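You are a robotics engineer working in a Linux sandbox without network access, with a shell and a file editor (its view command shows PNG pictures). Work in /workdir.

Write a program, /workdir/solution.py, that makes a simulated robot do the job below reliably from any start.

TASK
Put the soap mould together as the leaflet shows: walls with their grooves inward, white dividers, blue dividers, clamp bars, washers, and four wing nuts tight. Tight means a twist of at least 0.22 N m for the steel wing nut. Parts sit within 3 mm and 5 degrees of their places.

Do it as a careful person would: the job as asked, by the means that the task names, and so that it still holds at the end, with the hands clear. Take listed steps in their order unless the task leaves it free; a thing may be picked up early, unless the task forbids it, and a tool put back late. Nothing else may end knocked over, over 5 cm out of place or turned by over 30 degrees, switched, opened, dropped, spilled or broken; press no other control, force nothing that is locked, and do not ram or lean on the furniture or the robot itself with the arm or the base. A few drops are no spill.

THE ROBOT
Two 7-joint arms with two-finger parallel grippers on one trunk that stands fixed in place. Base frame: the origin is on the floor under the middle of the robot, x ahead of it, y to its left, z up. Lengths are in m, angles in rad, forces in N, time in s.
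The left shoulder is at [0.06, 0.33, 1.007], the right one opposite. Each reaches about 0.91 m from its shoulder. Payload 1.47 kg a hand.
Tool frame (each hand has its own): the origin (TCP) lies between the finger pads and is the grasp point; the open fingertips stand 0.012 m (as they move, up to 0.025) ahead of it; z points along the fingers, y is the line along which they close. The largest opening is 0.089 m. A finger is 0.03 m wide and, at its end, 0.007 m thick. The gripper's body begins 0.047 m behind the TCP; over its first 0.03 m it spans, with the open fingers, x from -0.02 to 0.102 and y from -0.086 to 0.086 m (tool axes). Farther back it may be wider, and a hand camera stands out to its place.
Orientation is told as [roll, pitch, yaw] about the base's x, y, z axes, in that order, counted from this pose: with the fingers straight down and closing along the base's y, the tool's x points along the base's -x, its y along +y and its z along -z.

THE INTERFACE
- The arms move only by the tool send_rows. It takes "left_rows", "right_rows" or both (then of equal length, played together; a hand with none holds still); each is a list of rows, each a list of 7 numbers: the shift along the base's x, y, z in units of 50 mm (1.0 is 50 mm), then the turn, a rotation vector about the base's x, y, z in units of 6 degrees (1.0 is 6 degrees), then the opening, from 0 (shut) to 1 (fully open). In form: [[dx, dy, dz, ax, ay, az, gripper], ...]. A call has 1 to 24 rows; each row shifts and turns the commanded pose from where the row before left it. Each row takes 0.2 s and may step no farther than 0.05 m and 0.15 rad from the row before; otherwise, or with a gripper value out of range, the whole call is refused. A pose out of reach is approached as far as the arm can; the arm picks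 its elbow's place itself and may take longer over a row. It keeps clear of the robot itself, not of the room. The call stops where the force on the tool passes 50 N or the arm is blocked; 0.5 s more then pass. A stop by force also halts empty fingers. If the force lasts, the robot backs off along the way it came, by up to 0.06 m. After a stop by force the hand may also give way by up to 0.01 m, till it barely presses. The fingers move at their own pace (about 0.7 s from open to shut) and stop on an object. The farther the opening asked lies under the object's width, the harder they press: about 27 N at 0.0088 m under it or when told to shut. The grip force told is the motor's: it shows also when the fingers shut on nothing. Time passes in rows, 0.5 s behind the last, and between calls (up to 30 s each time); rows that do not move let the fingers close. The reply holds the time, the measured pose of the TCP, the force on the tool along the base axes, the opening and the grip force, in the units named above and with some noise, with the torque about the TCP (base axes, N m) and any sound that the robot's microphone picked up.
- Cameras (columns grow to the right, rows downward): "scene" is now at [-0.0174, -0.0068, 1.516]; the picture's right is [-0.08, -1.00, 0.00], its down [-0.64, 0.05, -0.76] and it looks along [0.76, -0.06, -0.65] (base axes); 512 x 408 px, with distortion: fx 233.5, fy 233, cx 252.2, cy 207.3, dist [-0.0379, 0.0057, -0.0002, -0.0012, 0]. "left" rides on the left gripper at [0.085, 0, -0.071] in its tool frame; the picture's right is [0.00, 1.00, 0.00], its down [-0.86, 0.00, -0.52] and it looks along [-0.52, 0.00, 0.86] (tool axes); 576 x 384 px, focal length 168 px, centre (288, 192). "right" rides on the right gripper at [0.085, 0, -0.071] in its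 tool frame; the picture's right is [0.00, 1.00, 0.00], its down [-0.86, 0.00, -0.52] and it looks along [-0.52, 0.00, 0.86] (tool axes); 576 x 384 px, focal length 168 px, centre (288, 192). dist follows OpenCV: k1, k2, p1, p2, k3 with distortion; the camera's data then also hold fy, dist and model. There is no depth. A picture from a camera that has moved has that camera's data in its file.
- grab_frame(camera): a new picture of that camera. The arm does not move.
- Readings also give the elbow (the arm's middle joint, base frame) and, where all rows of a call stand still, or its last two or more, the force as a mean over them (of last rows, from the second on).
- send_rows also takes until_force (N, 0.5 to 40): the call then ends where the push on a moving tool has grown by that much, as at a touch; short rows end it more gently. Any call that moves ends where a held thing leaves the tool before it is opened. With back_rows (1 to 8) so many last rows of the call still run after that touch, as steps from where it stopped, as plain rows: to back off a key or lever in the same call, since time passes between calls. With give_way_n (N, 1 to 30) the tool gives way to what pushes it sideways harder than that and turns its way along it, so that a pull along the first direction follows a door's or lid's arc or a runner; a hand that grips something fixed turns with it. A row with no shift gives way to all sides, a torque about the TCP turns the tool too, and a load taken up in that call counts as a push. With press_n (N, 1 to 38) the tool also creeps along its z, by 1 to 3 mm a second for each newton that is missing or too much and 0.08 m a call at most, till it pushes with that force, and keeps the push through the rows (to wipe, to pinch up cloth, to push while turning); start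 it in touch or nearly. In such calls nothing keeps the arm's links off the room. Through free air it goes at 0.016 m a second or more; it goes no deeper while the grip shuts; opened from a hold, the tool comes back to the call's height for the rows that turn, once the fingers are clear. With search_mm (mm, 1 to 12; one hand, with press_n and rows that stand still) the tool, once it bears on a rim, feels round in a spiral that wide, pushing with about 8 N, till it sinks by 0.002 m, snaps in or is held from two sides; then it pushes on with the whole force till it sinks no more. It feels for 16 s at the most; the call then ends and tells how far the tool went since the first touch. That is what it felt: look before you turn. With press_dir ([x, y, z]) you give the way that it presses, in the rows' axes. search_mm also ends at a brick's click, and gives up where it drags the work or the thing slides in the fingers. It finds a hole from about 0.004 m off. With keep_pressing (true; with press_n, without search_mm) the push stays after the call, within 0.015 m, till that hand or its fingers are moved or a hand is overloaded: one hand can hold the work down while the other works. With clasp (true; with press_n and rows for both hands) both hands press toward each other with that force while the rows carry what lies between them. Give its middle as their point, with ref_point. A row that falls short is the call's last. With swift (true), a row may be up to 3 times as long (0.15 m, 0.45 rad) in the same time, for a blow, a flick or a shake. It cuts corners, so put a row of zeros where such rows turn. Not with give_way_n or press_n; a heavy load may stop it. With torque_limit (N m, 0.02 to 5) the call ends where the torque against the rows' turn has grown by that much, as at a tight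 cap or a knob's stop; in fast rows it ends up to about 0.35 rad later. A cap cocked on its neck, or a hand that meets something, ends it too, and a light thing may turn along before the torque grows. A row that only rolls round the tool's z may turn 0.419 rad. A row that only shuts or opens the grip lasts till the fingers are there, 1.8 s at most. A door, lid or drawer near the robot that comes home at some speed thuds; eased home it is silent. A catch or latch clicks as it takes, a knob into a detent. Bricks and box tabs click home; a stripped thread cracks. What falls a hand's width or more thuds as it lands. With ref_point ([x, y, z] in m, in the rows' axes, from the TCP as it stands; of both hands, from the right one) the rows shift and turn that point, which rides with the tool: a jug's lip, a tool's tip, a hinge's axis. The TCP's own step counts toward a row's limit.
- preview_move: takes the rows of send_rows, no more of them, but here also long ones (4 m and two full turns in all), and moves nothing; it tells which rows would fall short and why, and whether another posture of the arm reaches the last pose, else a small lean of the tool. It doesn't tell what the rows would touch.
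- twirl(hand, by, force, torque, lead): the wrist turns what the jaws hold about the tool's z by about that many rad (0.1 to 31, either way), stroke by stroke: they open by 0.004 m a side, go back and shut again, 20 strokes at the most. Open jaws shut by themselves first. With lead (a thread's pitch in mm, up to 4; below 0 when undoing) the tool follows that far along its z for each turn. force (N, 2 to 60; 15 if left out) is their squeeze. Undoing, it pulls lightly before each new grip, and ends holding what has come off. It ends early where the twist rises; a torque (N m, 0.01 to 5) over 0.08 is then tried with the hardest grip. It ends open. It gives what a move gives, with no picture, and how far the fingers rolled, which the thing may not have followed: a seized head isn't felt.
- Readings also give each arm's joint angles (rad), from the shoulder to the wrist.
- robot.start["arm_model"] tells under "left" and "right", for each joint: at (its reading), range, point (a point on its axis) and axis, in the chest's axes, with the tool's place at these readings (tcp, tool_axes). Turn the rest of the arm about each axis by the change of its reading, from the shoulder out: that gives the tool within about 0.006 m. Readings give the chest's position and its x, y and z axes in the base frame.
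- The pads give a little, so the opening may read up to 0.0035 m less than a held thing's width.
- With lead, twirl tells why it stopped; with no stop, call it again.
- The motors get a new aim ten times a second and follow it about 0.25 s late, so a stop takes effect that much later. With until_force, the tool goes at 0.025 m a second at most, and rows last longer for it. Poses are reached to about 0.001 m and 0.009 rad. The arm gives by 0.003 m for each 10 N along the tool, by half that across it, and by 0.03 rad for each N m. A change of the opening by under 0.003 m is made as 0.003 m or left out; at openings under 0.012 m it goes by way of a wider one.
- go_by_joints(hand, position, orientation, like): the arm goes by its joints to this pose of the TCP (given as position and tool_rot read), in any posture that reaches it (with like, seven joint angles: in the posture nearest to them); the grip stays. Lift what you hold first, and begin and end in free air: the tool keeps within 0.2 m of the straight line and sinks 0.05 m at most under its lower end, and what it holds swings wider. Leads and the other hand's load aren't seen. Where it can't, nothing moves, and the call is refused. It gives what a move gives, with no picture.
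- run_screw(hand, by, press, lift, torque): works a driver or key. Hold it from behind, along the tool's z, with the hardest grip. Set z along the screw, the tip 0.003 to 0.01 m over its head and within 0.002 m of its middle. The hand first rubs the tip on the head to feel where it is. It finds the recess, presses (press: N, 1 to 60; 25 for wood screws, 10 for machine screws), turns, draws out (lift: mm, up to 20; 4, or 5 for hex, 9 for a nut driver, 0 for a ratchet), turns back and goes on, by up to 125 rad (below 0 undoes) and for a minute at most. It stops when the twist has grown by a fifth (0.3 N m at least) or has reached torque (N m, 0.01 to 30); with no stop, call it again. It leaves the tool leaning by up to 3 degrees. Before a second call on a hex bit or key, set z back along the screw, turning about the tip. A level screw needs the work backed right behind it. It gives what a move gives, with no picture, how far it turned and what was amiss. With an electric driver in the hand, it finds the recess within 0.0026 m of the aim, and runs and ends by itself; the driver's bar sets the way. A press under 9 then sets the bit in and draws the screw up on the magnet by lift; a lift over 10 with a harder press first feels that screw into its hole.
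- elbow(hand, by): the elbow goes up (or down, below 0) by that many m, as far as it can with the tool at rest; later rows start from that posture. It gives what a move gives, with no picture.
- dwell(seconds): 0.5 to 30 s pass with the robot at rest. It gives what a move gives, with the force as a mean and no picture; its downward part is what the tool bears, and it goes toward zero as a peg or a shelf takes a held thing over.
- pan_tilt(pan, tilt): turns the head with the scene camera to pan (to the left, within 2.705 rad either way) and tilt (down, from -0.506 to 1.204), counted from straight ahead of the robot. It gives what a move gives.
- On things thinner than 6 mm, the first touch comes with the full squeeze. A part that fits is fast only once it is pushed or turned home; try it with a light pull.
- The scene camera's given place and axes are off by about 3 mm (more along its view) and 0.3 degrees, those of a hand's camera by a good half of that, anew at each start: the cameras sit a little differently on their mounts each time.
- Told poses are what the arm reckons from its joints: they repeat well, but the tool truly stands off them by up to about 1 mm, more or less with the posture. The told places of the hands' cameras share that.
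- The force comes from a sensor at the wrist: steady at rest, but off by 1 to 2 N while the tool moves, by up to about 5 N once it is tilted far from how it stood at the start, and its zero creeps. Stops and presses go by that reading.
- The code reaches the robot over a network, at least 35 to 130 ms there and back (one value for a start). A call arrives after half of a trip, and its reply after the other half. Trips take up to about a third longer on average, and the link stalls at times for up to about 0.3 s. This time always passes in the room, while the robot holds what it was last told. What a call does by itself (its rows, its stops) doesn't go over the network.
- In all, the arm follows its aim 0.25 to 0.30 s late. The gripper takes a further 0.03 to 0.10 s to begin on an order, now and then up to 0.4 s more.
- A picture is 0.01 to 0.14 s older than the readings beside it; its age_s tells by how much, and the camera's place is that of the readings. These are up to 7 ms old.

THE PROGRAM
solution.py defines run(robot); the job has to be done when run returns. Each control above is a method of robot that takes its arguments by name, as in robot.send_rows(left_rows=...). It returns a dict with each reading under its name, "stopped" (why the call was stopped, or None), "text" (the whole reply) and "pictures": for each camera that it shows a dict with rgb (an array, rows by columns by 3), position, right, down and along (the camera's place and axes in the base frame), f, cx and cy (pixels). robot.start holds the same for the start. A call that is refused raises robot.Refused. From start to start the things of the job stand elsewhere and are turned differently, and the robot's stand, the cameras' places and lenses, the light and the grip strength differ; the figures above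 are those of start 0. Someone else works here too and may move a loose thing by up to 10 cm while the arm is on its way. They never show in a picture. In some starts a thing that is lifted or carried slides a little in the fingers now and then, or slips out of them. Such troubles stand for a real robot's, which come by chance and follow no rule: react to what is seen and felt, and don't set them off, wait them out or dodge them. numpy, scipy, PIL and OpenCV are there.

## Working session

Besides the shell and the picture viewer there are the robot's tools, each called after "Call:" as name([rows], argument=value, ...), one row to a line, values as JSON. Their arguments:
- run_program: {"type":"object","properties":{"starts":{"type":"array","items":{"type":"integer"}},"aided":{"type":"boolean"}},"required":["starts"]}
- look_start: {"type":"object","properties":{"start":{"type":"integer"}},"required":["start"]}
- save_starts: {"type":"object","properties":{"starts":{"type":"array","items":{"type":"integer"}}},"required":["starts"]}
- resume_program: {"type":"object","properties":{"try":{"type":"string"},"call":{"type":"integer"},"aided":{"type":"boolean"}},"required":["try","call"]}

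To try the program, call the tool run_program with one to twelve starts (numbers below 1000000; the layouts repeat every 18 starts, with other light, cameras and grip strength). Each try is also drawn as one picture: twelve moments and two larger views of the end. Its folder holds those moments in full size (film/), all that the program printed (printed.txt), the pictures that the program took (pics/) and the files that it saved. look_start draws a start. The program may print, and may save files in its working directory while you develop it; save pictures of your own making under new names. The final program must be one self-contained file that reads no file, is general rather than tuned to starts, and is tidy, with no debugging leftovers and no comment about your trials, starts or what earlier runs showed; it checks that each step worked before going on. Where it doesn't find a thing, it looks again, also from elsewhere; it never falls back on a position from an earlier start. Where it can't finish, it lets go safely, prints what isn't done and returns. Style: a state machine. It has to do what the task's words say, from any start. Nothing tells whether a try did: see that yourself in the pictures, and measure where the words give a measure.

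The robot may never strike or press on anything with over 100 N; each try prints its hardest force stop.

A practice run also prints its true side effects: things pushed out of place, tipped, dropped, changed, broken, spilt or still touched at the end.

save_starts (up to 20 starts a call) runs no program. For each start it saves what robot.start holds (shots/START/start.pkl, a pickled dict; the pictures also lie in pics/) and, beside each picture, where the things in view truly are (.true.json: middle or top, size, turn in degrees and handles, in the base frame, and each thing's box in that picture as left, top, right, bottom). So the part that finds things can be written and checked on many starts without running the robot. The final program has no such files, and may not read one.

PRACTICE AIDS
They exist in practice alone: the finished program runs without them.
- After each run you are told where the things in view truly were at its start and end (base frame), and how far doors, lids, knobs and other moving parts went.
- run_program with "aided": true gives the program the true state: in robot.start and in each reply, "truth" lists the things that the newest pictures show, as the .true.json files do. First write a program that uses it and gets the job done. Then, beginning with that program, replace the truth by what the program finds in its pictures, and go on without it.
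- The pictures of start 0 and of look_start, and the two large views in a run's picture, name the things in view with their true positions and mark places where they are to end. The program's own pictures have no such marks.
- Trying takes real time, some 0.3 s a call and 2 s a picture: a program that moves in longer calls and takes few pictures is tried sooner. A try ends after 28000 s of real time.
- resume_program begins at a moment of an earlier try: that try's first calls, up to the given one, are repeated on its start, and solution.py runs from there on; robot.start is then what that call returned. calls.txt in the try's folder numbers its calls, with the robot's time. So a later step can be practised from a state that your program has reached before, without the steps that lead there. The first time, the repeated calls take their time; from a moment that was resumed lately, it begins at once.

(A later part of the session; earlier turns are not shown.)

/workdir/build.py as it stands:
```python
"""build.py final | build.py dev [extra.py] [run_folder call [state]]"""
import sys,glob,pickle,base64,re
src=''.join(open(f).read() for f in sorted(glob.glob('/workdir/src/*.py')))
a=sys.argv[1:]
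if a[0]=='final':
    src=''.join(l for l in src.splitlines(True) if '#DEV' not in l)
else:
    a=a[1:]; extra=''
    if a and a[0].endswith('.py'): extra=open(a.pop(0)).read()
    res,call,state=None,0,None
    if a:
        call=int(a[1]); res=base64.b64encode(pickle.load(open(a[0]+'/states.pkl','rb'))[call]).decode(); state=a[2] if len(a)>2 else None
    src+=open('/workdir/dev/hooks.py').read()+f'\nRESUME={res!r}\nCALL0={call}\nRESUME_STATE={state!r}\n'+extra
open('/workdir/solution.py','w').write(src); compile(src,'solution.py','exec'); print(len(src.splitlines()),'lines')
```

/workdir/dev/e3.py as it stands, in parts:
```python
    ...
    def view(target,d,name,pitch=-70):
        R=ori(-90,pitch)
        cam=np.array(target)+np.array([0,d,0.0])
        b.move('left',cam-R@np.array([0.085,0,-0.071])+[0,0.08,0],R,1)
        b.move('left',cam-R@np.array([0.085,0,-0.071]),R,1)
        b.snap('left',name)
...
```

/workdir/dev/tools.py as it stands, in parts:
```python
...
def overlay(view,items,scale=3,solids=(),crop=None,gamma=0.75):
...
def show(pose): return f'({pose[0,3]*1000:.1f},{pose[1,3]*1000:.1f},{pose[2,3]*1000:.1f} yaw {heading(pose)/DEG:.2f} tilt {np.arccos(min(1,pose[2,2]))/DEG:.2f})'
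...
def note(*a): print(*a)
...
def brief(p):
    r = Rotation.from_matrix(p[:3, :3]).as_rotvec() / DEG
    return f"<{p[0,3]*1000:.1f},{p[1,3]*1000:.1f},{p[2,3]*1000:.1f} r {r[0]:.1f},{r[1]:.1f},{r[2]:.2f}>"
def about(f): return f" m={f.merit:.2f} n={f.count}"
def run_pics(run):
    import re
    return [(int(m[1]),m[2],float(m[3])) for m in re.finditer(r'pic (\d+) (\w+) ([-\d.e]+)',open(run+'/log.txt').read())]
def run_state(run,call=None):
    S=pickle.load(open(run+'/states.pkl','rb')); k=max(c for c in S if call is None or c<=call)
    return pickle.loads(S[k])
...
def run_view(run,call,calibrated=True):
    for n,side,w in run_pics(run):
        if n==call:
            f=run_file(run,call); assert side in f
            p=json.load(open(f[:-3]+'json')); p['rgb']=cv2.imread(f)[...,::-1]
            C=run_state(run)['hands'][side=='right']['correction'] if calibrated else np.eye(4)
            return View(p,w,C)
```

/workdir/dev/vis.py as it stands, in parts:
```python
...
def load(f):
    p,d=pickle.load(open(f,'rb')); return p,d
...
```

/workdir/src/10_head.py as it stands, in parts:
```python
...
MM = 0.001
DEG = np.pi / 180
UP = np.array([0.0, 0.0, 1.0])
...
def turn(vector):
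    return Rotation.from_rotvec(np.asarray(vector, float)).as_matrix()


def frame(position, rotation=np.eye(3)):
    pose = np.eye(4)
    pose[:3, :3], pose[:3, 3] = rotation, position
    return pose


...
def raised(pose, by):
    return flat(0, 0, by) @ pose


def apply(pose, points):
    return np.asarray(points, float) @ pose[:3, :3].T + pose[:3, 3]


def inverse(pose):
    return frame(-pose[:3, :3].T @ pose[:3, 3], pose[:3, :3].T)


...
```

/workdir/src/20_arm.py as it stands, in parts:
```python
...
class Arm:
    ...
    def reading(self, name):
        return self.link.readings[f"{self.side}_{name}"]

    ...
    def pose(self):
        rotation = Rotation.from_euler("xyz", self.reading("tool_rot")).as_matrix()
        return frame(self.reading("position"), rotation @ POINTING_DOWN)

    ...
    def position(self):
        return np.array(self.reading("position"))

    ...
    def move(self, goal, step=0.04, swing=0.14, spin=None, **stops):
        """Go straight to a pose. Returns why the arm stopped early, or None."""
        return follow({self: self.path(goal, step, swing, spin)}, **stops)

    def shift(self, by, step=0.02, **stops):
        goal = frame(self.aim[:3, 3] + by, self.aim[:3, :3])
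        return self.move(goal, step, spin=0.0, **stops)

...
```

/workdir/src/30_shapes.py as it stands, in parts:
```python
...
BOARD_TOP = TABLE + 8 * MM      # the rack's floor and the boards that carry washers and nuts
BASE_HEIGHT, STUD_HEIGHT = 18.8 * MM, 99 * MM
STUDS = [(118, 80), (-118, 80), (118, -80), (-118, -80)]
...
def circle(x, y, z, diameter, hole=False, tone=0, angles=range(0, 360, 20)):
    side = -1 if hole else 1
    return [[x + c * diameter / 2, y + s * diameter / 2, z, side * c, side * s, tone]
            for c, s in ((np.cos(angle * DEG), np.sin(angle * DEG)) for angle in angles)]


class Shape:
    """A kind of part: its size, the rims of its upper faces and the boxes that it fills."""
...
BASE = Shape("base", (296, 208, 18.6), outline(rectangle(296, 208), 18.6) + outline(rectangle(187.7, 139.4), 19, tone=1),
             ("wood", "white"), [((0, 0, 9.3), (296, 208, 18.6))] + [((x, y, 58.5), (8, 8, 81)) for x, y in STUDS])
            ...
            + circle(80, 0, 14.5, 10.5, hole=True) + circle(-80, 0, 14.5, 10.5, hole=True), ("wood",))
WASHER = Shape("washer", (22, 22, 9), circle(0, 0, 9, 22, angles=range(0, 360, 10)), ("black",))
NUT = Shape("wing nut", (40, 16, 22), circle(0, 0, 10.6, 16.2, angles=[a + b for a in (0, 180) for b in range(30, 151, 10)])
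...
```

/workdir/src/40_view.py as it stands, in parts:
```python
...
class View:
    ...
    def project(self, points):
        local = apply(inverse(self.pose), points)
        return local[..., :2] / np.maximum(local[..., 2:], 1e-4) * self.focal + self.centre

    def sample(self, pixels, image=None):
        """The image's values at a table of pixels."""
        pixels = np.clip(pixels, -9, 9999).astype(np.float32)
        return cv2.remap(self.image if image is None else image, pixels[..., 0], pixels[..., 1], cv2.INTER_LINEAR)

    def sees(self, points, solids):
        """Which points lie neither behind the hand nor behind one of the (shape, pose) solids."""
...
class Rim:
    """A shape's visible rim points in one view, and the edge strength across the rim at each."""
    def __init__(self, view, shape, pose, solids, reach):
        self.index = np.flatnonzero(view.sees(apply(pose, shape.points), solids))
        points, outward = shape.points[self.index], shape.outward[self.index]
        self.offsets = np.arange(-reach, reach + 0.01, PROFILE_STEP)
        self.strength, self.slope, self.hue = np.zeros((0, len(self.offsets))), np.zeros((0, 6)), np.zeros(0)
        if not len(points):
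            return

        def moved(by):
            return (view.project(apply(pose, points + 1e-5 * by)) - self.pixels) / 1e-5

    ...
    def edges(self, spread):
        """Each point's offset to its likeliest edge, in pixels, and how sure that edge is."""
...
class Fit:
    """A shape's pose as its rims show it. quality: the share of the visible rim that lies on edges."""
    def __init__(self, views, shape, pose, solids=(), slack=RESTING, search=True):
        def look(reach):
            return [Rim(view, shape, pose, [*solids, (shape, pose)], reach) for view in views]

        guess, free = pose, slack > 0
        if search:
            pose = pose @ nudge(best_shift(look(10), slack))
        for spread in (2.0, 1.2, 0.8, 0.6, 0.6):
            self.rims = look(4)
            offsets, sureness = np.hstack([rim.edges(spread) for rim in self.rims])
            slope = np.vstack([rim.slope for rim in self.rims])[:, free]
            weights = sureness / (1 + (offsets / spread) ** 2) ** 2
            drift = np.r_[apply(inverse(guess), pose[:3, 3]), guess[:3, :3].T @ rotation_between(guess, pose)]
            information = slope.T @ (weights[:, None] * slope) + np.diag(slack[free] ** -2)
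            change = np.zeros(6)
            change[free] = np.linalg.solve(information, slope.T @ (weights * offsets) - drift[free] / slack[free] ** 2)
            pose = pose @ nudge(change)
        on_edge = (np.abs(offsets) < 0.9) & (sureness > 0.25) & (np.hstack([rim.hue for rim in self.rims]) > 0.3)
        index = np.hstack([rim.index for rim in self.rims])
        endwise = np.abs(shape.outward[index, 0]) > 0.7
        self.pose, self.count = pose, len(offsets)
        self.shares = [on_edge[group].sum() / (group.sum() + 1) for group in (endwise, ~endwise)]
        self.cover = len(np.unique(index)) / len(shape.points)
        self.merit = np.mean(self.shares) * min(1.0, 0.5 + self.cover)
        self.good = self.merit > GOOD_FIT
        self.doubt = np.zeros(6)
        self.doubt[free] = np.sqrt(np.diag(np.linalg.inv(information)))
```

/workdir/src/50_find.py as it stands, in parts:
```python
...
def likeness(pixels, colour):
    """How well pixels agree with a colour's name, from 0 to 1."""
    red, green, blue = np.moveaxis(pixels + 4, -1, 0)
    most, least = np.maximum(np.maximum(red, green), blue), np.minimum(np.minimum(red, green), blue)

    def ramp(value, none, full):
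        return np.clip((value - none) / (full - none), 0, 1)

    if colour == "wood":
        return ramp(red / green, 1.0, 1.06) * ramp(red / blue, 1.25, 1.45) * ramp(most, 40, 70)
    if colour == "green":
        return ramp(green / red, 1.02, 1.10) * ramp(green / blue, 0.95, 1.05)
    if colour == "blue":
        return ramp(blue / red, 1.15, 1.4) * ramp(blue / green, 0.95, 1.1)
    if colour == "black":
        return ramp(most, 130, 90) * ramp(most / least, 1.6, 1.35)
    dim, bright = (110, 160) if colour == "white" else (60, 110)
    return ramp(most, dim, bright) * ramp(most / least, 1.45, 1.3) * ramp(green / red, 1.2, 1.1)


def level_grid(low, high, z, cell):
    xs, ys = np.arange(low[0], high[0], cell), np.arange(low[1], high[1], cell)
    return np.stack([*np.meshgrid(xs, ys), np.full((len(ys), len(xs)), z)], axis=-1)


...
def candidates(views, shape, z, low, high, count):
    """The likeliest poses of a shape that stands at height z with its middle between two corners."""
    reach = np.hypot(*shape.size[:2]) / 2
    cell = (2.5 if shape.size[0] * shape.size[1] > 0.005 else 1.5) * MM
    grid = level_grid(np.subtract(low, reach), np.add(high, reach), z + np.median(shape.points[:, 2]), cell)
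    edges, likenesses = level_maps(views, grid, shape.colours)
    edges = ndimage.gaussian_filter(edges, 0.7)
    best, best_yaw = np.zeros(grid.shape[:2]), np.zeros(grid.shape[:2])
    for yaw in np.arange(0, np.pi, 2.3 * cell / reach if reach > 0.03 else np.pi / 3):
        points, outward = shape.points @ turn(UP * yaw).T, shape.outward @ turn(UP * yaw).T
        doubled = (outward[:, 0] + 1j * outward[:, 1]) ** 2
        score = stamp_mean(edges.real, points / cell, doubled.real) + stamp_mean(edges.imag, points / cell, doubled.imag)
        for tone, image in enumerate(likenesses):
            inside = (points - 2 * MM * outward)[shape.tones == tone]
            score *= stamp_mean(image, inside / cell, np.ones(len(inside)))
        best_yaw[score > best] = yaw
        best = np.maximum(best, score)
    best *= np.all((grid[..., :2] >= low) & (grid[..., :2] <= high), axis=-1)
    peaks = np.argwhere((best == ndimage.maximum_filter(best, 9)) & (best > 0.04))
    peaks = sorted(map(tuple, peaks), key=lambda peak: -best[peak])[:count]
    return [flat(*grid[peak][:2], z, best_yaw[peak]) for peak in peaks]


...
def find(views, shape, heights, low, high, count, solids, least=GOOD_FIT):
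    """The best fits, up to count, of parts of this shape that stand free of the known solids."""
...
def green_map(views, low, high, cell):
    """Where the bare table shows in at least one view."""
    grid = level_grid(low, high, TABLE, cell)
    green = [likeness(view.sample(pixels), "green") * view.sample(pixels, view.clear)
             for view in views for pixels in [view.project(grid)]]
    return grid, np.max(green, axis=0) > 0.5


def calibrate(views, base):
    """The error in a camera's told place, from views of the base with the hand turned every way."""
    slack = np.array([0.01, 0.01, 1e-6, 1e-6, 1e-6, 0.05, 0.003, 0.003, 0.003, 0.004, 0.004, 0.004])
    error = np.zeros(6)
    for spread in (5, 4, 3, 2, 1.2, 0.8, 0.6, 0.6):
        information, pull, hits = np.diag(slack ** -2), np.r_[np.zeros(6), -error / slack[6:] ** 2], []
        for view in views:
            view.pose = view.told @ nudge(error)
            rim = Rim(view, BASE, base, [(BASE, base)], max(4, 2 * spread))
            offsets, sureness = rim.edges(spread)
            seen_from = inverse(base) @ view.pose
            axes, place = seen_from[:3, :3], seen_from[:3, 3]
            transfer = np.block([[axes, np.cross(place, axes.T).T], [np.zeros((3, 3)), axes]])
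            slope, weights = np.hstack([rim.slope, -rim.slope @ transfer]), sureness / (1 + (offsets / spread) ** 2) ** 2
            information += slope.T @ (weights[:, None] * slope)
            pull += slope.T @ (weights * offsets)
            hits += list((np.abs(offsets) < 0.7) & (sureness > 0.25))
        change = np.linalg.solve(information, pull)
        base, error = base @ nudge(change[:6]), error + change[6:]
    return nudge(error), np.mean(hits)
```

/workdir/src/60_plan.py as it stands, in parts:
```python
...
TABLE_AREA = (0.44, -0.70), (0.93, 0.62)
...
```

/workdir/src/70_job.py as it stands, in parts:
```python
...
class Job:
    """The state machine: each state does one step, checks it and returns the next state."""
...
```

View /workdir/tmp/a.png

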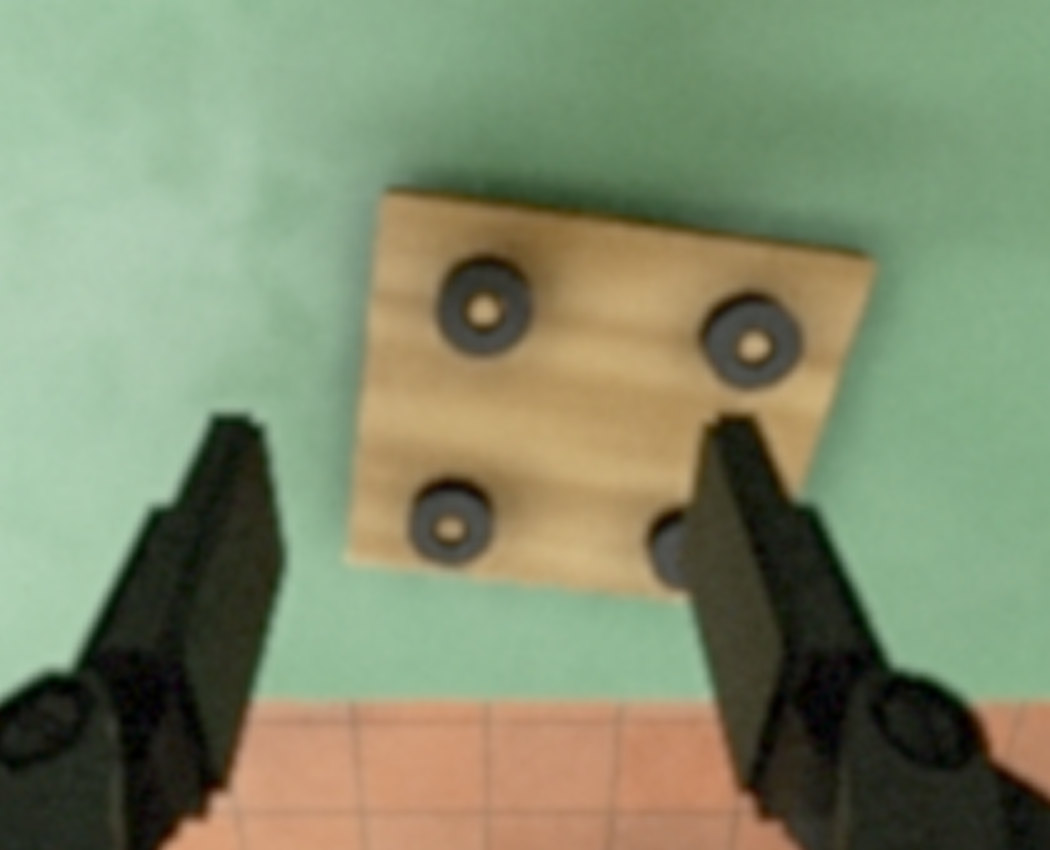

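```bash
cd /workdir; python - <<'E'
import re
def sub(f,a,b,n=1):
    s=open(f).read(); assert a in s,(f,a); open(f,'w').write(s.replace(a,b) if n==0 else s.replace(a,b,n))
sub('src/30_shapes.py','18.8 * MM, 99','19.6 * MM, 99')
sub('src/30_shapes.py','''WASHER = Shape("washer", (22, 22, 9), circle(0, 0, 9, 22, angles=range(0, 360, 10)), ("black",))''',
'''WASHER = Shape("washer", (22, 22, 9), [row for z in (0, 9) for row in circle(0, 0, z, 22, angles=range(0, 360, 10))], ("black",))''')
sub('src/40_view.py','''        self.index = np.flatnonzero(view.sees(apply(pose, shape.points), solids))
''','''        if shape is WASHER:     # so dark that only its silhouette shows: the top's far half and the foot's near half
            facing = np.sum(shape.outward * (apply(inverse(pose), view.pose[:3, 3]) - shape.points), axis=1) > 0
            shown = facing == (shape.points[:, 2] == 0)
        else:
            shown, solids = True, [*solids, (shape, pose)]
        self.index = np.flatnonzero(shown & view.sees(apply(pose, shape.points), solids))
''')
sub('src/40_view.py','Rim(view, shape, pose, [*solids, (shape, pose)], reach)','Rim(view, shape, pose, solids, reach)')
sub('src/50_find.py','Rim(view, BASE, base, [(BASE, base)], max','Rim(view, BASE, base, [], max')
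sub('src/40_view.py','''self.cover = len(np.unique(index)) / len(shape.points)''','''self.cover = len(np.unique(index)) / len(shape.points)''')
sub('src/50_find.py','''    grid = level_grid(np.subtract(low, reach), np.add(high, reach), z + np.median(shape.points[:, 2]), cell)''','''    grid = level_grid(np.subtract(low, reach), np.add(high, reach), z + np.median(shape.points[:, 2]), cell)''')
E
cat > tmp/w2.py <<'E'
exec(open('/workdir/dev/tools.py').read())
run='runs/008_start18'
P=run_pics(run)
v=run_view(run,P[-1][0])
S=run_state(run)
items=[]
for p in S['loose']:
    if p['shape'][1]=='washer':
        f=Fit([v],WASHER,p['pose'],[]); print(show(f.pose),about(f),f.shares); items.append((WASHER,f.pose))
for r in ('runs/008_start18','runs/008_start19','runs/008_start27'):
    P=run_pics(r)
    views=[run_view(r,c) for c,_,_ in P[:9]]
    print(r,[show(f.pose)+about(f) for f in find(views,WASHER,[BOARD_TOP],*TABLE_AREA,6,[],least=0.2)])
E
python tmp/w2.py; grep -o '"name": "[a-z ]*washer"[^}]*' shots/0/pics/000_scene.true.json | head -0; python - <<'E'
import json,glob
for f in glob.glob('/workdir/shots/0/pics/*scene.true.json'):
    for t in json.load(open(f))['things']:
        if 'washer' in t['name'] or 'nut' in t['name']: print(t)
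E
```

```text
(506.5,335.3,748.0 yaw 0.00 tilt 0.00)  m=0.00 n=36 [np.float64(0.0), np.float64(0.0)]
(497.8,275.2,748.0 yaw 0.00 tilt 0.00)  m=0.03 n=13 [np.float64(0.0), np.float64(0.1)]
(563.7,327.0,748.0 yaw 0.00 tilt 0.00)  m=0.00 n=36 [np.float64(0.0), np.float64(0.0)]
(554.6,267.7,748.0 yaw -0.00 tilt 0.00)  m=0.02 n=27 [np.float64(0.0), np.float64(0.05263157894736842)]
runs/008_start18 ['(506.3,335.1,748.0 yaw 0.00 tilt 0.00) m=0.32 n=140', '(563.8,327.0,748.0 yaw 0.00 tilt 0.00) m=0.26 n=180']
runs/008_start19 []
runs/008_start27 ['(515.9,323.9,748.0 yaw 0.00 tilt 0.00) m=0.43 n=164', '(571.8,307.7,748.0 yaw 0.00 tilt 0.00) m=0.35 n=180', '(532.6,381.5,748.0 yaw 0.00 tilt 0.00) m=0.28 n=144', '(588.4,365.5,748.0 yaw 0.00 tilt 0.00) m=0.27 n=144']
{'name': 'thick washer', 'centre': [0.506, 0.335, 0.752], 'size': [0.022, 0.022, 0.009], 'yaw': -98.0, 'tilt': 0, 'foot_top_z': [0.748, 0.757], 'box': [146, 274, 153, 281]}
{'name': 'thick washer', 'centre': [0.564, 0.327, 0.752], 'size': [0.022, 0.022, 0.009], 'yaw': -98.0, 'tilt': 0, 'foot_top_z': [0.748, 0.757], 'box': [152, 261, 158, 267]}
{'name': 'thick washer', 'centre': [0.498, 0.276, 0.752], 'size': [0.022, 0.022, 0.009], 'yaw': -98.0, 'tilt': 0, 'foot_top_z': [0.748, 0.757], 'box': [162, 275, 169, 282]}
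{'name': 'thick washer', 'centre': [0.555, 0.268, 0.752], 'size': [0.022, 0.022, 0.009], 'yaw': -98.0, 'tilt': 0, 'foot_top_z': [0.748, 0.757], 'box': [167, 262, 173, 268]}
```

```bash
cd /workdir; cat > tmp/w3.py <<'E'
exec(open('/workdir/dev/tools.py').read())
run='runs/008_start18'
P=run_pics(run)
v=run_view(run,P[-1][0])
S=run_state(run)
p=[p for p in S['loose'] if p['shape'][1]=='washer'][2]
f=Fit([v],WASHER,p['pose'],[]); r=f.rims[0]
own=v.sample(v.project(apply(f.pose,WASHER.points[r.index]-2*MM*WASHER.outward[r.index]))[None])[0]
o,s=r.edges(0.6)
for i in range(0,len(own),2): print(WASHER.points[r.index[i]]*1000,own[i].round(),r.hue[i].round(2),o[i].round(2),s[i].round(2))
cv2.imwrite('tmp/a.png',overlay(v,[(WASHER,f.pose)],14,crop=(260,170,320,215),gamma=0.6))
E
python tmp/w3.py
```

```text
[11.  0.  0.] [18. 10.  1.] 0.0 -0.57 0.55
[10.34  3.76  0.  ] [19. 11.  2.] 0.0 -0.52 0.7
[8.43 7.07 0.  ] [22. 14.  2.] 0.0 -0.65 0.73
[5.5  9.53 0.  ] [29. 21.  8.] 0.0 -0.64 0.8
[ 1.91 10.83  0.  ] [31. 26. 14.] 0.0 -0.37 0.8
[  3.76 -10.34   0.  ] [26. 20. 10.] 0.0 -0.23 0.63
[ 7.07 -8.43  0.  ] [18. 11.  3.] 0.0 -0.56 0.41
[ 9.53 -5.5   0.  ] [17.  9.  1.] 0.0 -0.5 0.33
[10.83 -1.91  0.  ] [16.  8.  1.] 0.0 -0.56 0.44
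[-1.91 10.83  9.  ] [36. 30. 20.] 0.0 -0.27 0.8
[-5.5   9.53  9.  ] [38. 32. 22.] 0.0 -0.06 0.81
[-8.43  7.07  9.  ] [39. 34. 23.] 0.0 -0.15 0.77
[-10.34   3.76   9.  ] [42. 36. 25.] 0.15 -0.17 0.78
[-11.   0.   9.] [42. 35. 24.] 0.0 -0.11 0.78
[-10.34  -3.76   9.  ] [47. 40. 27.] 0.0 -0.49 0.78
[-8.43 -7.07  9.  ] [46. 39. 24.] 0.0 -0.89 0.8
[-5.5  -9.53  9.  ] [44. 36. 23.] 0.0 -0.74 0.79
[ -1.91 -10.83   9.  ] [38. 31. 19.] 0.0 -0.29 0.73
```

View /workdir/tmp/a.png

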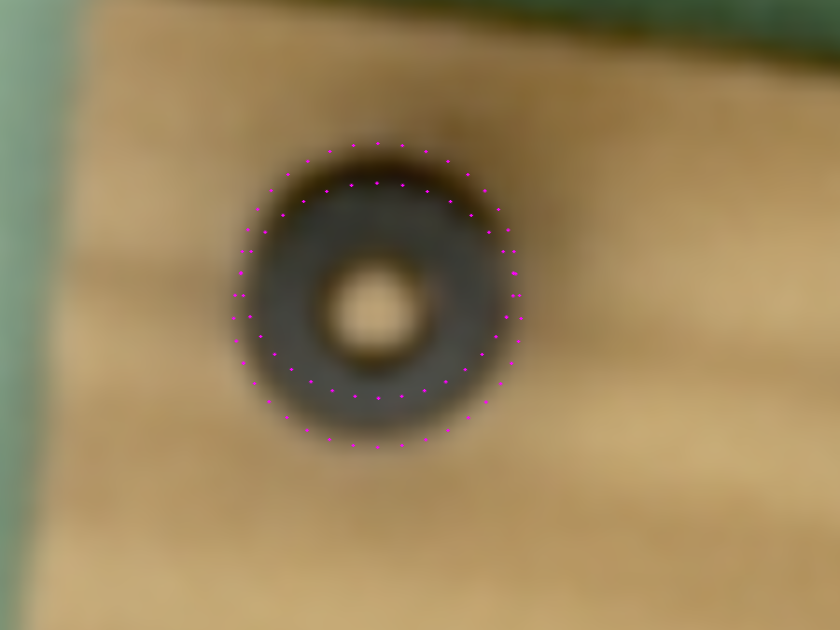

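```bash
cd /workdir; cat > dev/sub.py <<'E'
def sub(f,a,b):
    s=open(f).read(); assert s.count(a)==1,(f,a,s.count(a)); open(f,'w').write(s.replace(a,b))
E
python - <<'E'
exec(open('dev/sub.py').read())
sub('src/50_find.py','ramp(most, 130, 90) * ramp(most / least, 1.6, 1.35)','ramp(most, 130, 90) * ramp(most - least, 50, 30)')
sub('src/30_shapes.py','circle(0, 0, z, 22, angles','circle(0, 0, z, 21.3, angles')
E
python tmp/w2.py
cat > dev/n1.py <<'E'
def _screw(self):
    hand = self.plan.hand
    goal = self.target @ inverse(self.held)
    def st(tag):
        note("   ", tag, brief(inverse(self.target) @ hand.pose @ self.held), "F", hand.force, "T", np.round(hand.reading("ft_torque"),3).tolist(), "w", round(hand.width,4), "j7", round(hand.reading("joint angles")[6]/DEG))
    st("hover")
    s = hand.move(raised(goal, 0.004), 0.001, spin=0.0, until_force=3); st(f"touch {bool(s)}")
    hand.look()
    return self.screw2
def _screw2(self):
    hand = self.plan.hand
    def st(tag):
        note("   ", tag, brief(inverse(self.target) @ hand.pose @ self.held), "F", hand.force, "T", np.round(hand.reading("ft_torque"),3).tolist(), "w", round(hand.width,4), "j7", round(hand.reading("joint angles")[6]/DEG))
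    for k in range(6):
        goal = frame(hand.aim[:3, 3], turn(-UP * 45 * DEG) @ hand.aim[:3, :3])
        s = hand.move(goal, 0.01, swing=0.2 if 0 else 0.14, spin=-45 * DEG, press_n=4); st(f"turn {k} {s}")
        hand.aim[2, 3] = hand.position[2]
    hand.look()
    s = hand.shift(UP * 0.004, 0.001, until_force=6); st(f"pull {bool(s)}")
    hand.look()
    return None
_screw2.__name__ = "screw2"; _screw.__name__ = "screw"
Job.screw, Job.screw2 = _screw, _screw2
E
python build.py dev dev/n1.py runs/008_start18 263 choose; tail -3 runs/008_start18/calls.txt; ls runs/008_start18
```

```text
(506.1,335.3,748.0 yaw 0.00 tilt 0.00)  m=0.95 n=36 [np.float64(0.9473684210526315), np.float64(0.9473684210526315)]
(497.9,275.5,748.0 yaw 0.00 tilt 0.00)  m=0.60 n=14 [np.float64(0.8333333333333334), np.float64(0.9)]
(563.5,327.1,748.0 yaw 0.00 tilt 0.00)  m=0.95 n=36 [np.float64(0.9473684210526315), np.float64(0.9473684210526315)]
(554.9,267.8,748.0 yaw 0.00 tilt 0.00)  m=0.81 n=27 [np.float64(0.9), np.float64(0.9473684210526315)]
runs/008_start18 ['(497.8,275.8,748.0 yaw 0.00 tilt 0.00) m=0.97 n=133', '(506.1,335.4,748.0 yaw -0.00 tilt 0.00) m=0.96 n=140', '(555.1,267.8,748.0 yaw 0.00 tilt 0.00) m=0.96 n=136', '(563.6,327.2,748.0 yaw 0.00 tilt 0.00) m=0.83 n=180', '(810.2,-393.6,748.0 yaw 0.00 tilt 0.00) m=0.30 n=82', '(780.7,-364.0,748.0 yaw 0.00 tilt 0.00) m=0.24 n=108']
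runs/008_start19 ['(495.1,332.0,748.0 yaw -0.00 tilt 0.00) m=0.42 n=106', '(490.9,272.1,748.0 yaw 0.00 tilt 0.00) m=0.42 n=113', '(548.5,268.0,748.0 yaw 0.00 tilt 0.00) m=0.29 n=134', '(776.9,-409.6,748.0 yaw -0.00 tilt 0.00) m=0.26 n=72', '(553.0,327.7,748.0 yaw 0.00 tilt 0.00) m=0.25 n=180', '(797.0,-423.8,748.0 yaw 0.00 tilt 0.00) m=0.24 n=72']
runs/008_start27 ['(571.8,307.8,748.0 yaw -0.00 tilt 0.00) m=0.99 n=180', '(588.4,365.4,748.0 yaw -0.00 tilt 0.00) m=0.98 n=144', '(515.9,324.0,748.0 yaw -0.00 tilt 0.00) m=0.98 n=164', '(532.6,381.5,748.0 yaw -0.00 tilt 0.00) m=0.97 n=144', '(608.8,-7.6,748.0 yaw 0.00 tilt 0.00) m=0.37 n=273', '(606.8,-122.8,748.0 yaw 0.00 tilt 0.00) m=0.34 n=229']
1203 lines
264 505.1 s send_rows
265 508.1 s send_rows
266 508.1 s grab_frame
calls.txt
film
film.png
log.txt
pics
printed.txt
solution.py
states.pkl
trace.txt
```

```bash
cd /workdir; cat > tmp/w4.py <<'E'
exec(open('/workdir/dev/tools.py').read())
run='runs/008_start19'
P=run_pics(run)
views=[run_view(run,c) for c,_,_ in P[:9]]
fs=find(views,WASHER,[BOARD_TOP],*TABLE_AREA,2,[],least=0.2)
f=fs[0]
for v,r in zip(views,f.rims):
    if len(r.index):
        own=v.sample(v.project(apply(f.pose,WASHER.points[r.index]-2*MM*WASHER.outward[r.index]))[None])[0]
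        o,s=r.edges(0.6); print(np.median(own,0),np.median(r.hue),np.median(o),np.median(s))
u=views[0].project(f.pose[:3,3]).astype(int)
cv2.imwrite('tmp/a.png',overlay(views[0],[(WASHER,f.pose)],8,crop=(u[0]-60,u[1]-60,u[0]+60,u[1]+40),gamma=1))
E
python tmp/w4.py
```

```text
[64.68 43.56 23.39] 0.24955567717552185 -0.22729166224598885 0.7957314
[45.65 21.67  3.67] 0.4626537263393402 -0.12899895012378693 0.8347968
[57.86 33.2  11.59] 0.21932411193847656 -0.3410770073533058 0.78753954
[96.63 75.91 53.37] 0.26445816457271576 0.08980852365493774 0.7486231
```

View /workdir/tmp/a.png

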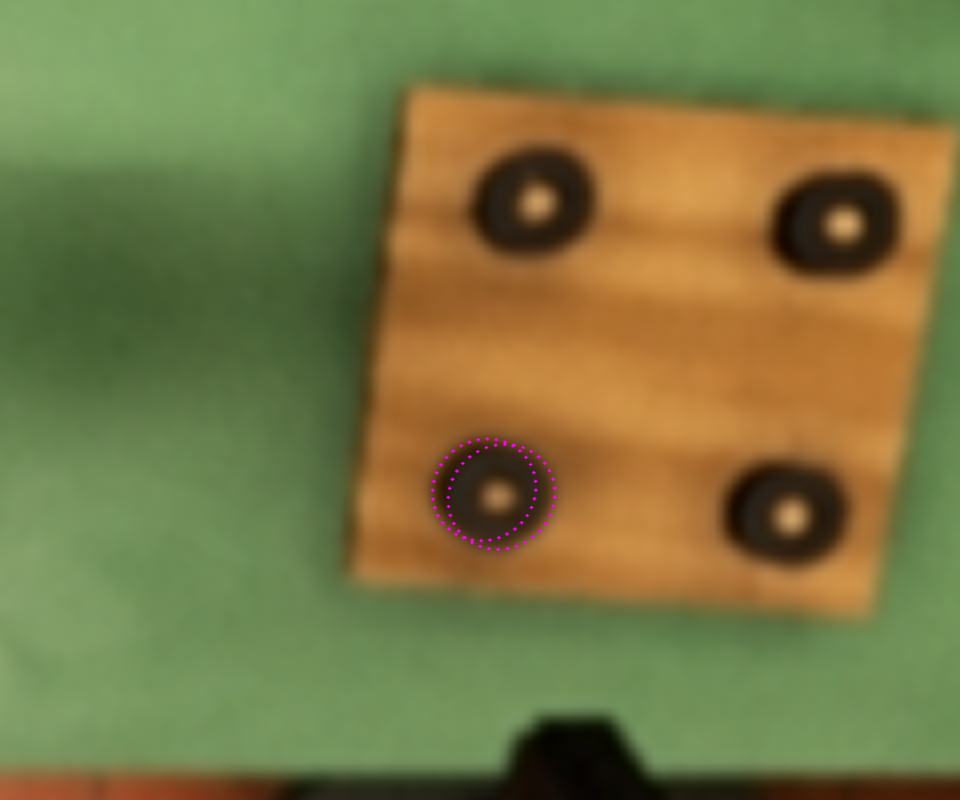

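Call:
resume_program(try="008_start18", call=263)

```text
start 18: the program ran to its end; ended at 518 s after 8 calls; force stops 0; side effects: loaf washer1 is still touched; picture: runs/009_start18/film.png
truly, at the start (base frame, m): mould base middle [0.763, -0.046, 0.789], turned -93.0 degrees; long mould wall middle [0.716, 0.149, 0.762], turned 176.0 degrees; short mould wall middle [0.739, 0.264, 0.762], turned 161.0 degrees; clamp bar middle [0.48, -0.011, 0.747], turned -98.0 degrees; long mould wall middle [0.727, 0.201, 0.762], turned 178.0 degrees; short mould wall middle [0.783, 0.348, 0.762], turned -176.0 degrees; clamp bar middle [0.6, 0.009, 0.747], turned -101.0 degrees; long white divider middle [0.754, -0.291, 0.775], turned -20.0 degrees; long white divider middle [0.74, -0.329, 0.775], turned -20.0 degrees; short blue divider middle [0.727, -0.366, 0.775], turned -20.0 degrees; short blue divider middle [0.713, -0.404, 0.775], turned -20.0 degrees; short blue divider middle [0.7, -0.442, 0.775], turned -20.0 degrees; thick washer middle [0.506, 0.335, 0.752], turned -98.0 degrees; thick washer middle [0.564, 0.327, 0.752], turned -98.0 degrees; thick washer middle [0.498, 0.276, 0.752], turned -98.0 degrees; thick washer middle [0.555, 0.268, 0.752], turned -98.0 degrees
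truly, at the end (base frame, m): mould base middle [0.516, -0.021, 0.789], turned -91.0 degrees; long mould wall middle [0.436, -0.02, 0.782], turned -91.0 degrees; short mould wall middle [0.516, -0.121, 0.782], turned -1.0 degrees; clamp bar middle [0.517, 0.096, 0.812], turned 179.0 degrees; long mould wall middle [0.597, -0.021, 0.782], turned 89.0 degrees; short mould wall middle [0.518, 0.079, 0.782], turned 180.0 degrees; clamp bar middle [0.516, -0.138, 0.812], turned 179.0 degrees; long white divider middle [0.493, -0.021, 0.787], turned 90.0 degrees; long white divider middle [0.541, -0.021, 0.787], turned 90.0 degrees; short blue divider middle [0.518, -0.068, 0.787], turned 0.0 degrees; short blue divider middle [0.518, 0.027, 0.787], turned 0.0 degrees; short blue divider middle [0.517, -0.02, 0.787], turned 0.0 degrees; thick washer middle [0.506, 0.335, 0.752], turned -98.0 degrees; thick washer middle [0.592, -0.082, 0.87], turned -125.0 degrees; thick washer middle [0.498, 0.276, 0.752], turned -98.0 degrees; thick washer middle [0.555, 0.268, 0.752], turned -98.0 degrees
the left arm stopped on its way: out of reach
```

```bash
cd /workdir; cut -c1-160 runs/009_start18/log.txt; tail -1 runs/009_start18/trace.txt; cat > tmp/w5.py <<'E'
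exec(open('/workdir/dev/tools.py').read())
for run in ('runs/008_start18','runs/008_start19','runs/008_start27'):
    P=run_pics(run)
    views=[run_view(run,c) for c,_,_ in P[:9]]
    grid,bare=green_map(views,(0.30,-0.3),(0.5,0.3),0.002)
    print([grid[r,np.argmax(bare[r]),0].round(3) for r in (10,80,150,220,290)])
E
python tmp/w5.py
```

```text
[0 0s] STATE choose
[0 0s] STATE pick
[264 505s] pick washer (563.7,327.2,748.0 0.00) left grip <-3.5,0.0,28.5 r 179.6,-0.0,12.56> to (595.8,-137.7,819.1 -30.35) 32.4
[266 508s] pic 266 left 0.0601
[266 508s]   seen <-0.2,0.0,0.0 r 0.0,0.0,0.00>  m=0.95 n=36
[269 512s]   gripped 0.0216 <0.1,0.1,-0.5 r -0.1,-0.1,-0.09> <0.0,0.3,-0.6 r -0.1,-0.1,-0.09> [0.1, 0.5, 0.1]
[270 514s] STATE insert
[271 518s] TROUBLE the left arm stopped on its way: out of reach
271 send_rows {'left_rows': 20} => time: 518.2 | left_position: [0.5885, -0.0803, 0.8938] | left_tool_rot: [-0.002, 0.141, 2.679] | left_contact_force: [0.3, -0.1, 0.0] | left_ft_torque: [0.03, 0.07, -0.02] | left_width: 0.0216 | left_gripper_force: 28.0 | left_joint angles: [3.063, -1.25, -1.634, 1.297, -1.344, 1.496, 0.752] | left_elbow: [0.342, 0.2999, 1.0961] | left hand out of reach, approached as far as the arm can: row 17 (row 17: joint 1 at its end (1 is at the shoulder); short by 0.027 m and 0.035 rad) | right_position: [0.4492, -0.4594, 0.9698] | right_tool_rot: [0.005, 0.002, -3.14] | right_contact_force: [-0.6, -0.6, 0.0] | right_ft_torque: [0.1, -0.07, 0.02] | right_width: 0.0601 | right_gripper_force: 0.0 | right_joint angles: [0.438, -0.265, -0.702, 2.243, -0.195, 1.108, -0.161] | right_elbow: [0.04, -0.377, 1.3] | left joints allow a turn about the tool's z of: [3.665, -2.269] | chest position: [-0.0, 0.0001, 1.0069] | chest axes: [[1.0, 0.0, 0.0], [0.0, 1.0, 0.0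], [0.0, 0.0, 1.0]] | head pan, tilt: [-0.093, 0.846]
[np.float64(0.432), np.float64(0.306), np.float64(0.43), np.float64(0.426), np.float64(0.434)]
[np.float64(0.432), np.float64(0.43), np.float64(0.432), np.float64(0.428), np.float64(0.434)]
[np.float64(0.432), np.float64(0.306), np.float64(0.43), np.float64(0.362), np.float64(0.432)]
```

```bash
cd /workdir; python - <<'E'
import pickle,numpy as np
s=pickle.load(open('shots/0/start.pkl','rb'))
m=s['arm_model']
for side in ('left','right'):
    print(side,{k:v for k,v in m[side].items() if k!='joints'})
    for j in m[side]['joints']: print('  ',j)
E
grep -o '^[0-9]* \|left_position: [^|]*\|left_joint angles: [^|]*\|left_elbow: [^|]*' runs/009_start18/trace.txt | paste - - - - | head -12 | cut -c1-200;  grep -h 'send_rows' runs/008_start18/trace.txt | grep -o '^[0-9]* \|left_position: [^|]*\|left_joint angles: [^|]*\|left_elbow: [^|]*' | paste - - - - | awk '!s[$5$4$3]++' | head -40 | cut -c1-200
```

```text
left {'at': [0.68417, -0.25621, -0.24888, 2.16316, -0.06632, 1.22801, -2.67646], 'range': [[-3.05433, 3.05433], [-2.02458, 2.05949], [-3.05433, 3.05433], [-0.05236, 3.15905], [-3.05433, 3.05433], [-1.65806, 3.10669], [-3.05433, 3.05433]], 'point': [[0.06, 0.33, 0.0], [0.06, 0.33, 0.0], [0.0025, 0.3769, 0.2834], [0.0488, 0.3558, 0.2963], [0.3626, 0.204, 0.254], [0.3626, 0.204, 0.254], [0.4305, 0.1699, 0.1569]], 'axis': [[0.0, 0.0, -1.0], [0.6321, 0.7749, 0.0], [0.1964, -0.1602, -0.9674], [0.4279, 0.9017, -0.0624], [-0.8416, 0.4227, 0.3363], [0.4488, 0.8936, -0.0001], [0.0003, -0.0001, 1.0]], 'slides': [False, False, False, False, False, False, False], 'tcp': [0.4304, 0.1699, 0.0071], 'tool_axes': [[-1.0, 0.0003, 0.0003], [0.0003, 1.0, 0.0001], [-0.0003, 0.0001, -1.0]]}
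264 	left_position: [0.4495, 0.4597, 0.9693] 	left_joint angles: [0.99, -0.548, -1.134, 2.217, -0.525, 1.223, 0.113] 	left_elbow: [0.0261, 0.468, 1.2687] 
265 	left_position: [0.5607, 0.3267, 0.8389] 	left_joint angles: [2.084, -0.435, -2.051, 2.199, -0.623, 0.682, 0.449] 	left_elbow: [0.172, 0.434, 1.263] 
266 	267 	left_position: [0.5605, 0.3266, 0.7947] 	left_joint angles: [2.196, -0.527, -2.189, 2.204, -0.768, 0.607, 0.546] 
left_elbow: [0.196, 0.446, 1.2449] 	268 	left_position: [0.5601, 0.3271, 0.7771] 	left_joint angles: [2.253, -0.55, -2.262, 2.203, -0.801, 0.567, 0.571] 
left_elbow: [0.206, 0.4449, 1.2392] 	269 	left_position: [0.56, 0.3269, 0.7771] 	left_joint angles: [2.253, -0.55, -2.262, 2.203, -0.801, 0.567, 0.571] 
left_elbow: [0.206, 0.4449, 1.2392] 	270 	left_position: [0.56, 0.3266, 0.839] 	left_joint angles: [2.082, -0.433, -2.049, 2.203, -0.621, 0.681, 0.447] 
left_elbow: [0.1718, 0.4332, 1.2629] 	271 	left_position: [0.5885, -0.0803, 0.8938] 	left_joint angles: [3.063, -1.25, -1.634, 1.297, -1.344, 1.496, 0.752] 
left_elbow: [0.342, 0.2999, 1.0961] 			
1 	left_position: [0.4202, 0.3002, 1.0296] 	left_joint angles: [0.948, -0.545, -0.693, 2.236, -0.346, 1.356, -2.733] 	left_elbow: [0.0189, 0.445, 1.2781] 
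2 	left_position: [0.4872, 0.4403, 0.9215] 	left_joint angles: [0.211, -0.279, -0.504, 2.581, -0.045, 0.435, -0.262] 	left_elbow: [0.029, 0.362, 1.301] 
5 	left_position: [0.7168, 0.41, 0.9218] 	left_joint angles: [0.236, 0.48, -0.429, 1.709, 0.401, 0.644, -0.391] 	left_elbow: [0.238, 0.31, 1.245] 
8 	left_position: [0.6973, 0.2304, 0.9213] 	left_joint angles: [0.607, 0.435, -0.492, 1.798, 0.236, 0.588, 0.023] 	left_elbow: [0.2099, 0.2562, 1.2531] 
11 	left_position: [0.4866, 0.2412, 0.9226] 	left_joint angles: [0.777, -0.307, -0.565, 2.574, -0.506, 0.501, 0.609] 	left_elbow: [0.046, 0.3828, 1.3002] 
14 	left_position: [0.4869, 0.241, 0.9226] 	left_joint angles: [0.777, -0.307, -0.567, 2.573, -0.504, 0.501, 0.607] 	left_elbow: [0.0472, 0.383, 1.3] 
15 	left_position: [0.67, 0.0501, 0.9222] 	left_joint angles: [0.808, 0.525, -0.41, 1.632, 0.047, 0.679, 0.454] 	left_elbow: [0.205, 0.208, 1.2359] 
17 	left_position: [0.6499, -0.0123, 0.9003] 	left_joint angles: [0.538, 0.853, -0.021, 0.977, 0.016, 1.312, -0.792] 	left_elbow: [0.2801, 0.2, 1.16] 
19 	left_position: [0.6502, -0.0127, 0.9004] 	left_joint angles: [0.415, 0.86, 0.211, 0.981, -0.166, 1.312, -2.286] 	left_elbow: [0.2891, 0.2171, 1.1589] 
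21 	left_position: [0.6497, -0.0125, 0.8996] 	left_joint angles: [0.667, 0.864, -0.269, 0.983, 0.211, 1.316, 0.696] 	left_elbow: [0.2699, 0.183, 1.159] 
23 	left_position: [0.6492, -0.0125, 0.9008] 	left_joint angles: [0.799, 0.909, -0.543, 0.972, 0.433, 1.356, 2.182] 	left_elbow: [0.2601, 0.163, 1.151] 
25 	left_position: [0.4876, 0.0408, 0.9227] 	left_joint angles: [1.175, 0.035, -0.524, 2.246, -0.387, 0.592, 0.948] 	left_elbow: [0.1058, 0.289, 1.2979] 
27 	left_position: [0.4493, 0.4615, 0.9705] 	left_joint angles: [0.904, -0.471, -1.087, 2.22, -0.447, 1.189, 0.044] 	left_elbow: [0.0279, 0.446, 1.279] 
28 	left_position: [0.4504, 0.461, 0.9704] 	left_joint angles: [0.908, -0.468, -1.089, 2.218, -0.445, 1.187, 0.042] 	left_elbow: [0.0291, 0.446, 1.2799] 
30 	left_position: [0.4504, 0.4607, 0.9703] 	left_joint angles: [0.908, -0.468, -1.089, 2.218, -0.443, 1.187, 0.044] 	left_elbow: [0.029, 0.4451, 1.2801] 
32 	left_position: [0.4503, 0.4608, 0.9704] 	left_joint angles: [0.908, -0.468, -1.089, 2.218, -0.443, 1.187, 0.042] 	left_elbow: [0.029, 0.4451, 1.2801] 
34 	left_position: [0.4504, 0.4608, 0.9704] 	left_joint angles: [0.908, -0.466, -1.089, 2.218, -0.443, 1.187, 0.042] 	left_elbow: [0.029, 0.4451, 1.2801] 
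42 	left_position: [0.4504, 0.4609, 0.9704] 	left_joint angles: [0.906, -0.466, -1.087, 2.218, -0.443, 1.187, 0.042] 	left_elbow: [0.029, 0.4451, 1.2801] 
46 	left_position: [0.4504, 0.4609, 0.9703] 	left_joint angles: [0.906, -0.466, -1.087, 2.218, -0.443, 1.187, 0.042] 	left_elbow: [0.029, 0.4451, 1.2801] 
53 	left_position: [0.4503, 0.461, 0.9704] 	left_joint angles: [0.906, -0.466, -1.087, 2.218, -0.442, 1.187, 0.042] 	left_elbow: [0.029, 0.4451, 1.2801] 
63 	left_position: [0.4503, 0.4609, 0.9704] 	left_joint angles: [0.904, -0.464, -1.087, 2.218, -0.442, 1.187, 0.04] 	left_elbow: [0.029, 0.4451, 1.2801] 
68 	left_position: [0.6711, 0.0149, 0.9022] 	left_joint angles: [1.101, 0.719, -0.754, 1.548, 0.407, 0.714, 0.302] 	left_elbow: [0.192, 0.1479, 1.2019] 
70 	left_position: [0.5675, 0.2501, 0.9229] 	left_joint angles: [1.485, -0.054, -1.319, 2.33, -0.253, 0.456, 0.367] 	left_elbow: [0.1101, 0.337, 1.3] 
71 	left_position: [0.6892, 0.0767, 0.8671] 	left_joint angles: [0.897, 0.824, -0.724, 1.381, 0.553, 0.97, 0.061] 	left_elbow: [0.2381, 0.163, 1.1772] 
72 	left_position: [0.6892, 0.0773, 0.8167] 	left_joint angles: [0.876, 0.885, -0.675, 1.415, 0.585, 0.873, 0.042] 	left_elbow: [0.247, 0.157, 1.161] 
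73 	left_position: [0.689, 0.0763, 0.8166] 	left_joint angles: [0.878, 0.885, -0.675, 1.415, 0.585, 0.873, 0.042] 	left_elbow: [0.247, 0.157, 1.161] 
74 	left_position: [0.5736, 0.0861, 0.8161] 	left_joint angles: [1.194, 0.585, -0.785, 1.965, 0.546, 0.646, 0.077] 	left_elbow: [0.1649, 0.1651, 1.2309] 
75 	left_position: [0.4593, 0.0956, 0.817] 	left_joint angles: [1.63, 0.297, -1.044, 2.396, 0.351, 0.463, 0.309] 	left_elbow: [0.0992, 0.2161, 1.279] 
76 	left_position: [0.4302, 0.098, 0.817] 	left_joint angles: [1.806, 0.215, -1.185, 2.489, 0.227, 0.438, 0.443] 	left_elbow: [0.088, 0.239, 1.289] 
77 	left_position: [0.4297, 0.0983, 0.8166] 	left_joint angles: [1.808, 0.215, -1.187, 2.491, 0.225, 0.436, 0.445] 	left_elbow: [0.088, 0.239, 1.289] 
78 	left_position: [0.4299, 0.0997, 0.8762] 	left_joint angles: [2.457, 0.237, -1.866, 2.447, 0.222, 0.627, 0.429] 	left_elbow: [0.0499, 0.257, 1.295] 
79 	left_position: [0.4297, 0.0982, 0.8768] 	left_joint angles: [2.454, 0.237, -1.861, 2.443, 0.22, 0.63, 0.433] 	left_elbow: [0.0499, 0.257, 1.295] 
80 	left_position: [0.4402, 0.02, 0.9034] 	left_joint angles: [2.332, 0.363, -1.592, 2.351, 0.19, 0.529, 0.641] 	left_elbow: [0.0271, 0.219, 1.2811] 
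82 	left_position: [0.7272, 0.2021, 0.8481] 	left_joint angles: [0.567, 0.983, -0.703, 1.082, 0.604, 1.264, -0.105] 	left_elbow: [0.302, 0.216, 1.136] 
84 	left_position: [0.7276, 0.2012, 0.8206] 	left_joint angles: [0.586, 1.026, -0.724, 1.105, 0.651, 1.222, -0.126] 	left_elbow: [0.3049, 0.209, 1.1249] 
85 	left_position: [0.7274, 0.2013, 0.7859] 	left_joint angles: [0.579, 1.068, -0.696, 1.124, 0.665, 1.159, -0.134] 	left_elbow: [0.3099, 0.2069, 1.1131] 
86 	left_position: [0.7273, 0.2015, 0.7857] 	left_joint angles: [0.579, 1.068, -0.696, 1.126, 0.665, 1.157, -0.134] 	left_elbow: [0.309, 0.207, 1.1131] 
87 	left_position: [0.7272, 0.2023, 0.8479] 	left_joint angles: [0.571, 0.986, -0.712, 1.08, 0.613, 1.269, -0.106] 	left_elbow: [0.3031, 0.215, 1.1349] 
88 	left_position: [0.5964, -0.0217, 0.8918] 	left_joint angles: [0.913, 0.719, -0.494, 1.311, 0.342, 1.199, -1.18] 	left_elbow: [0.2191, 0.1649, 1.1971] 
90 	left_position: [0.5967, -0.0215, 0.888] 	left_joint angles: [0.909, 0.717, -0.489, 1.323, 0.349, 1.183, -1.187] 	left_elbow: [0.219, 0.1661, 1.1969] Traceback (most recent call last):
  File "<stdin>", line 6, in <module>
KeyError: 'joints'
```

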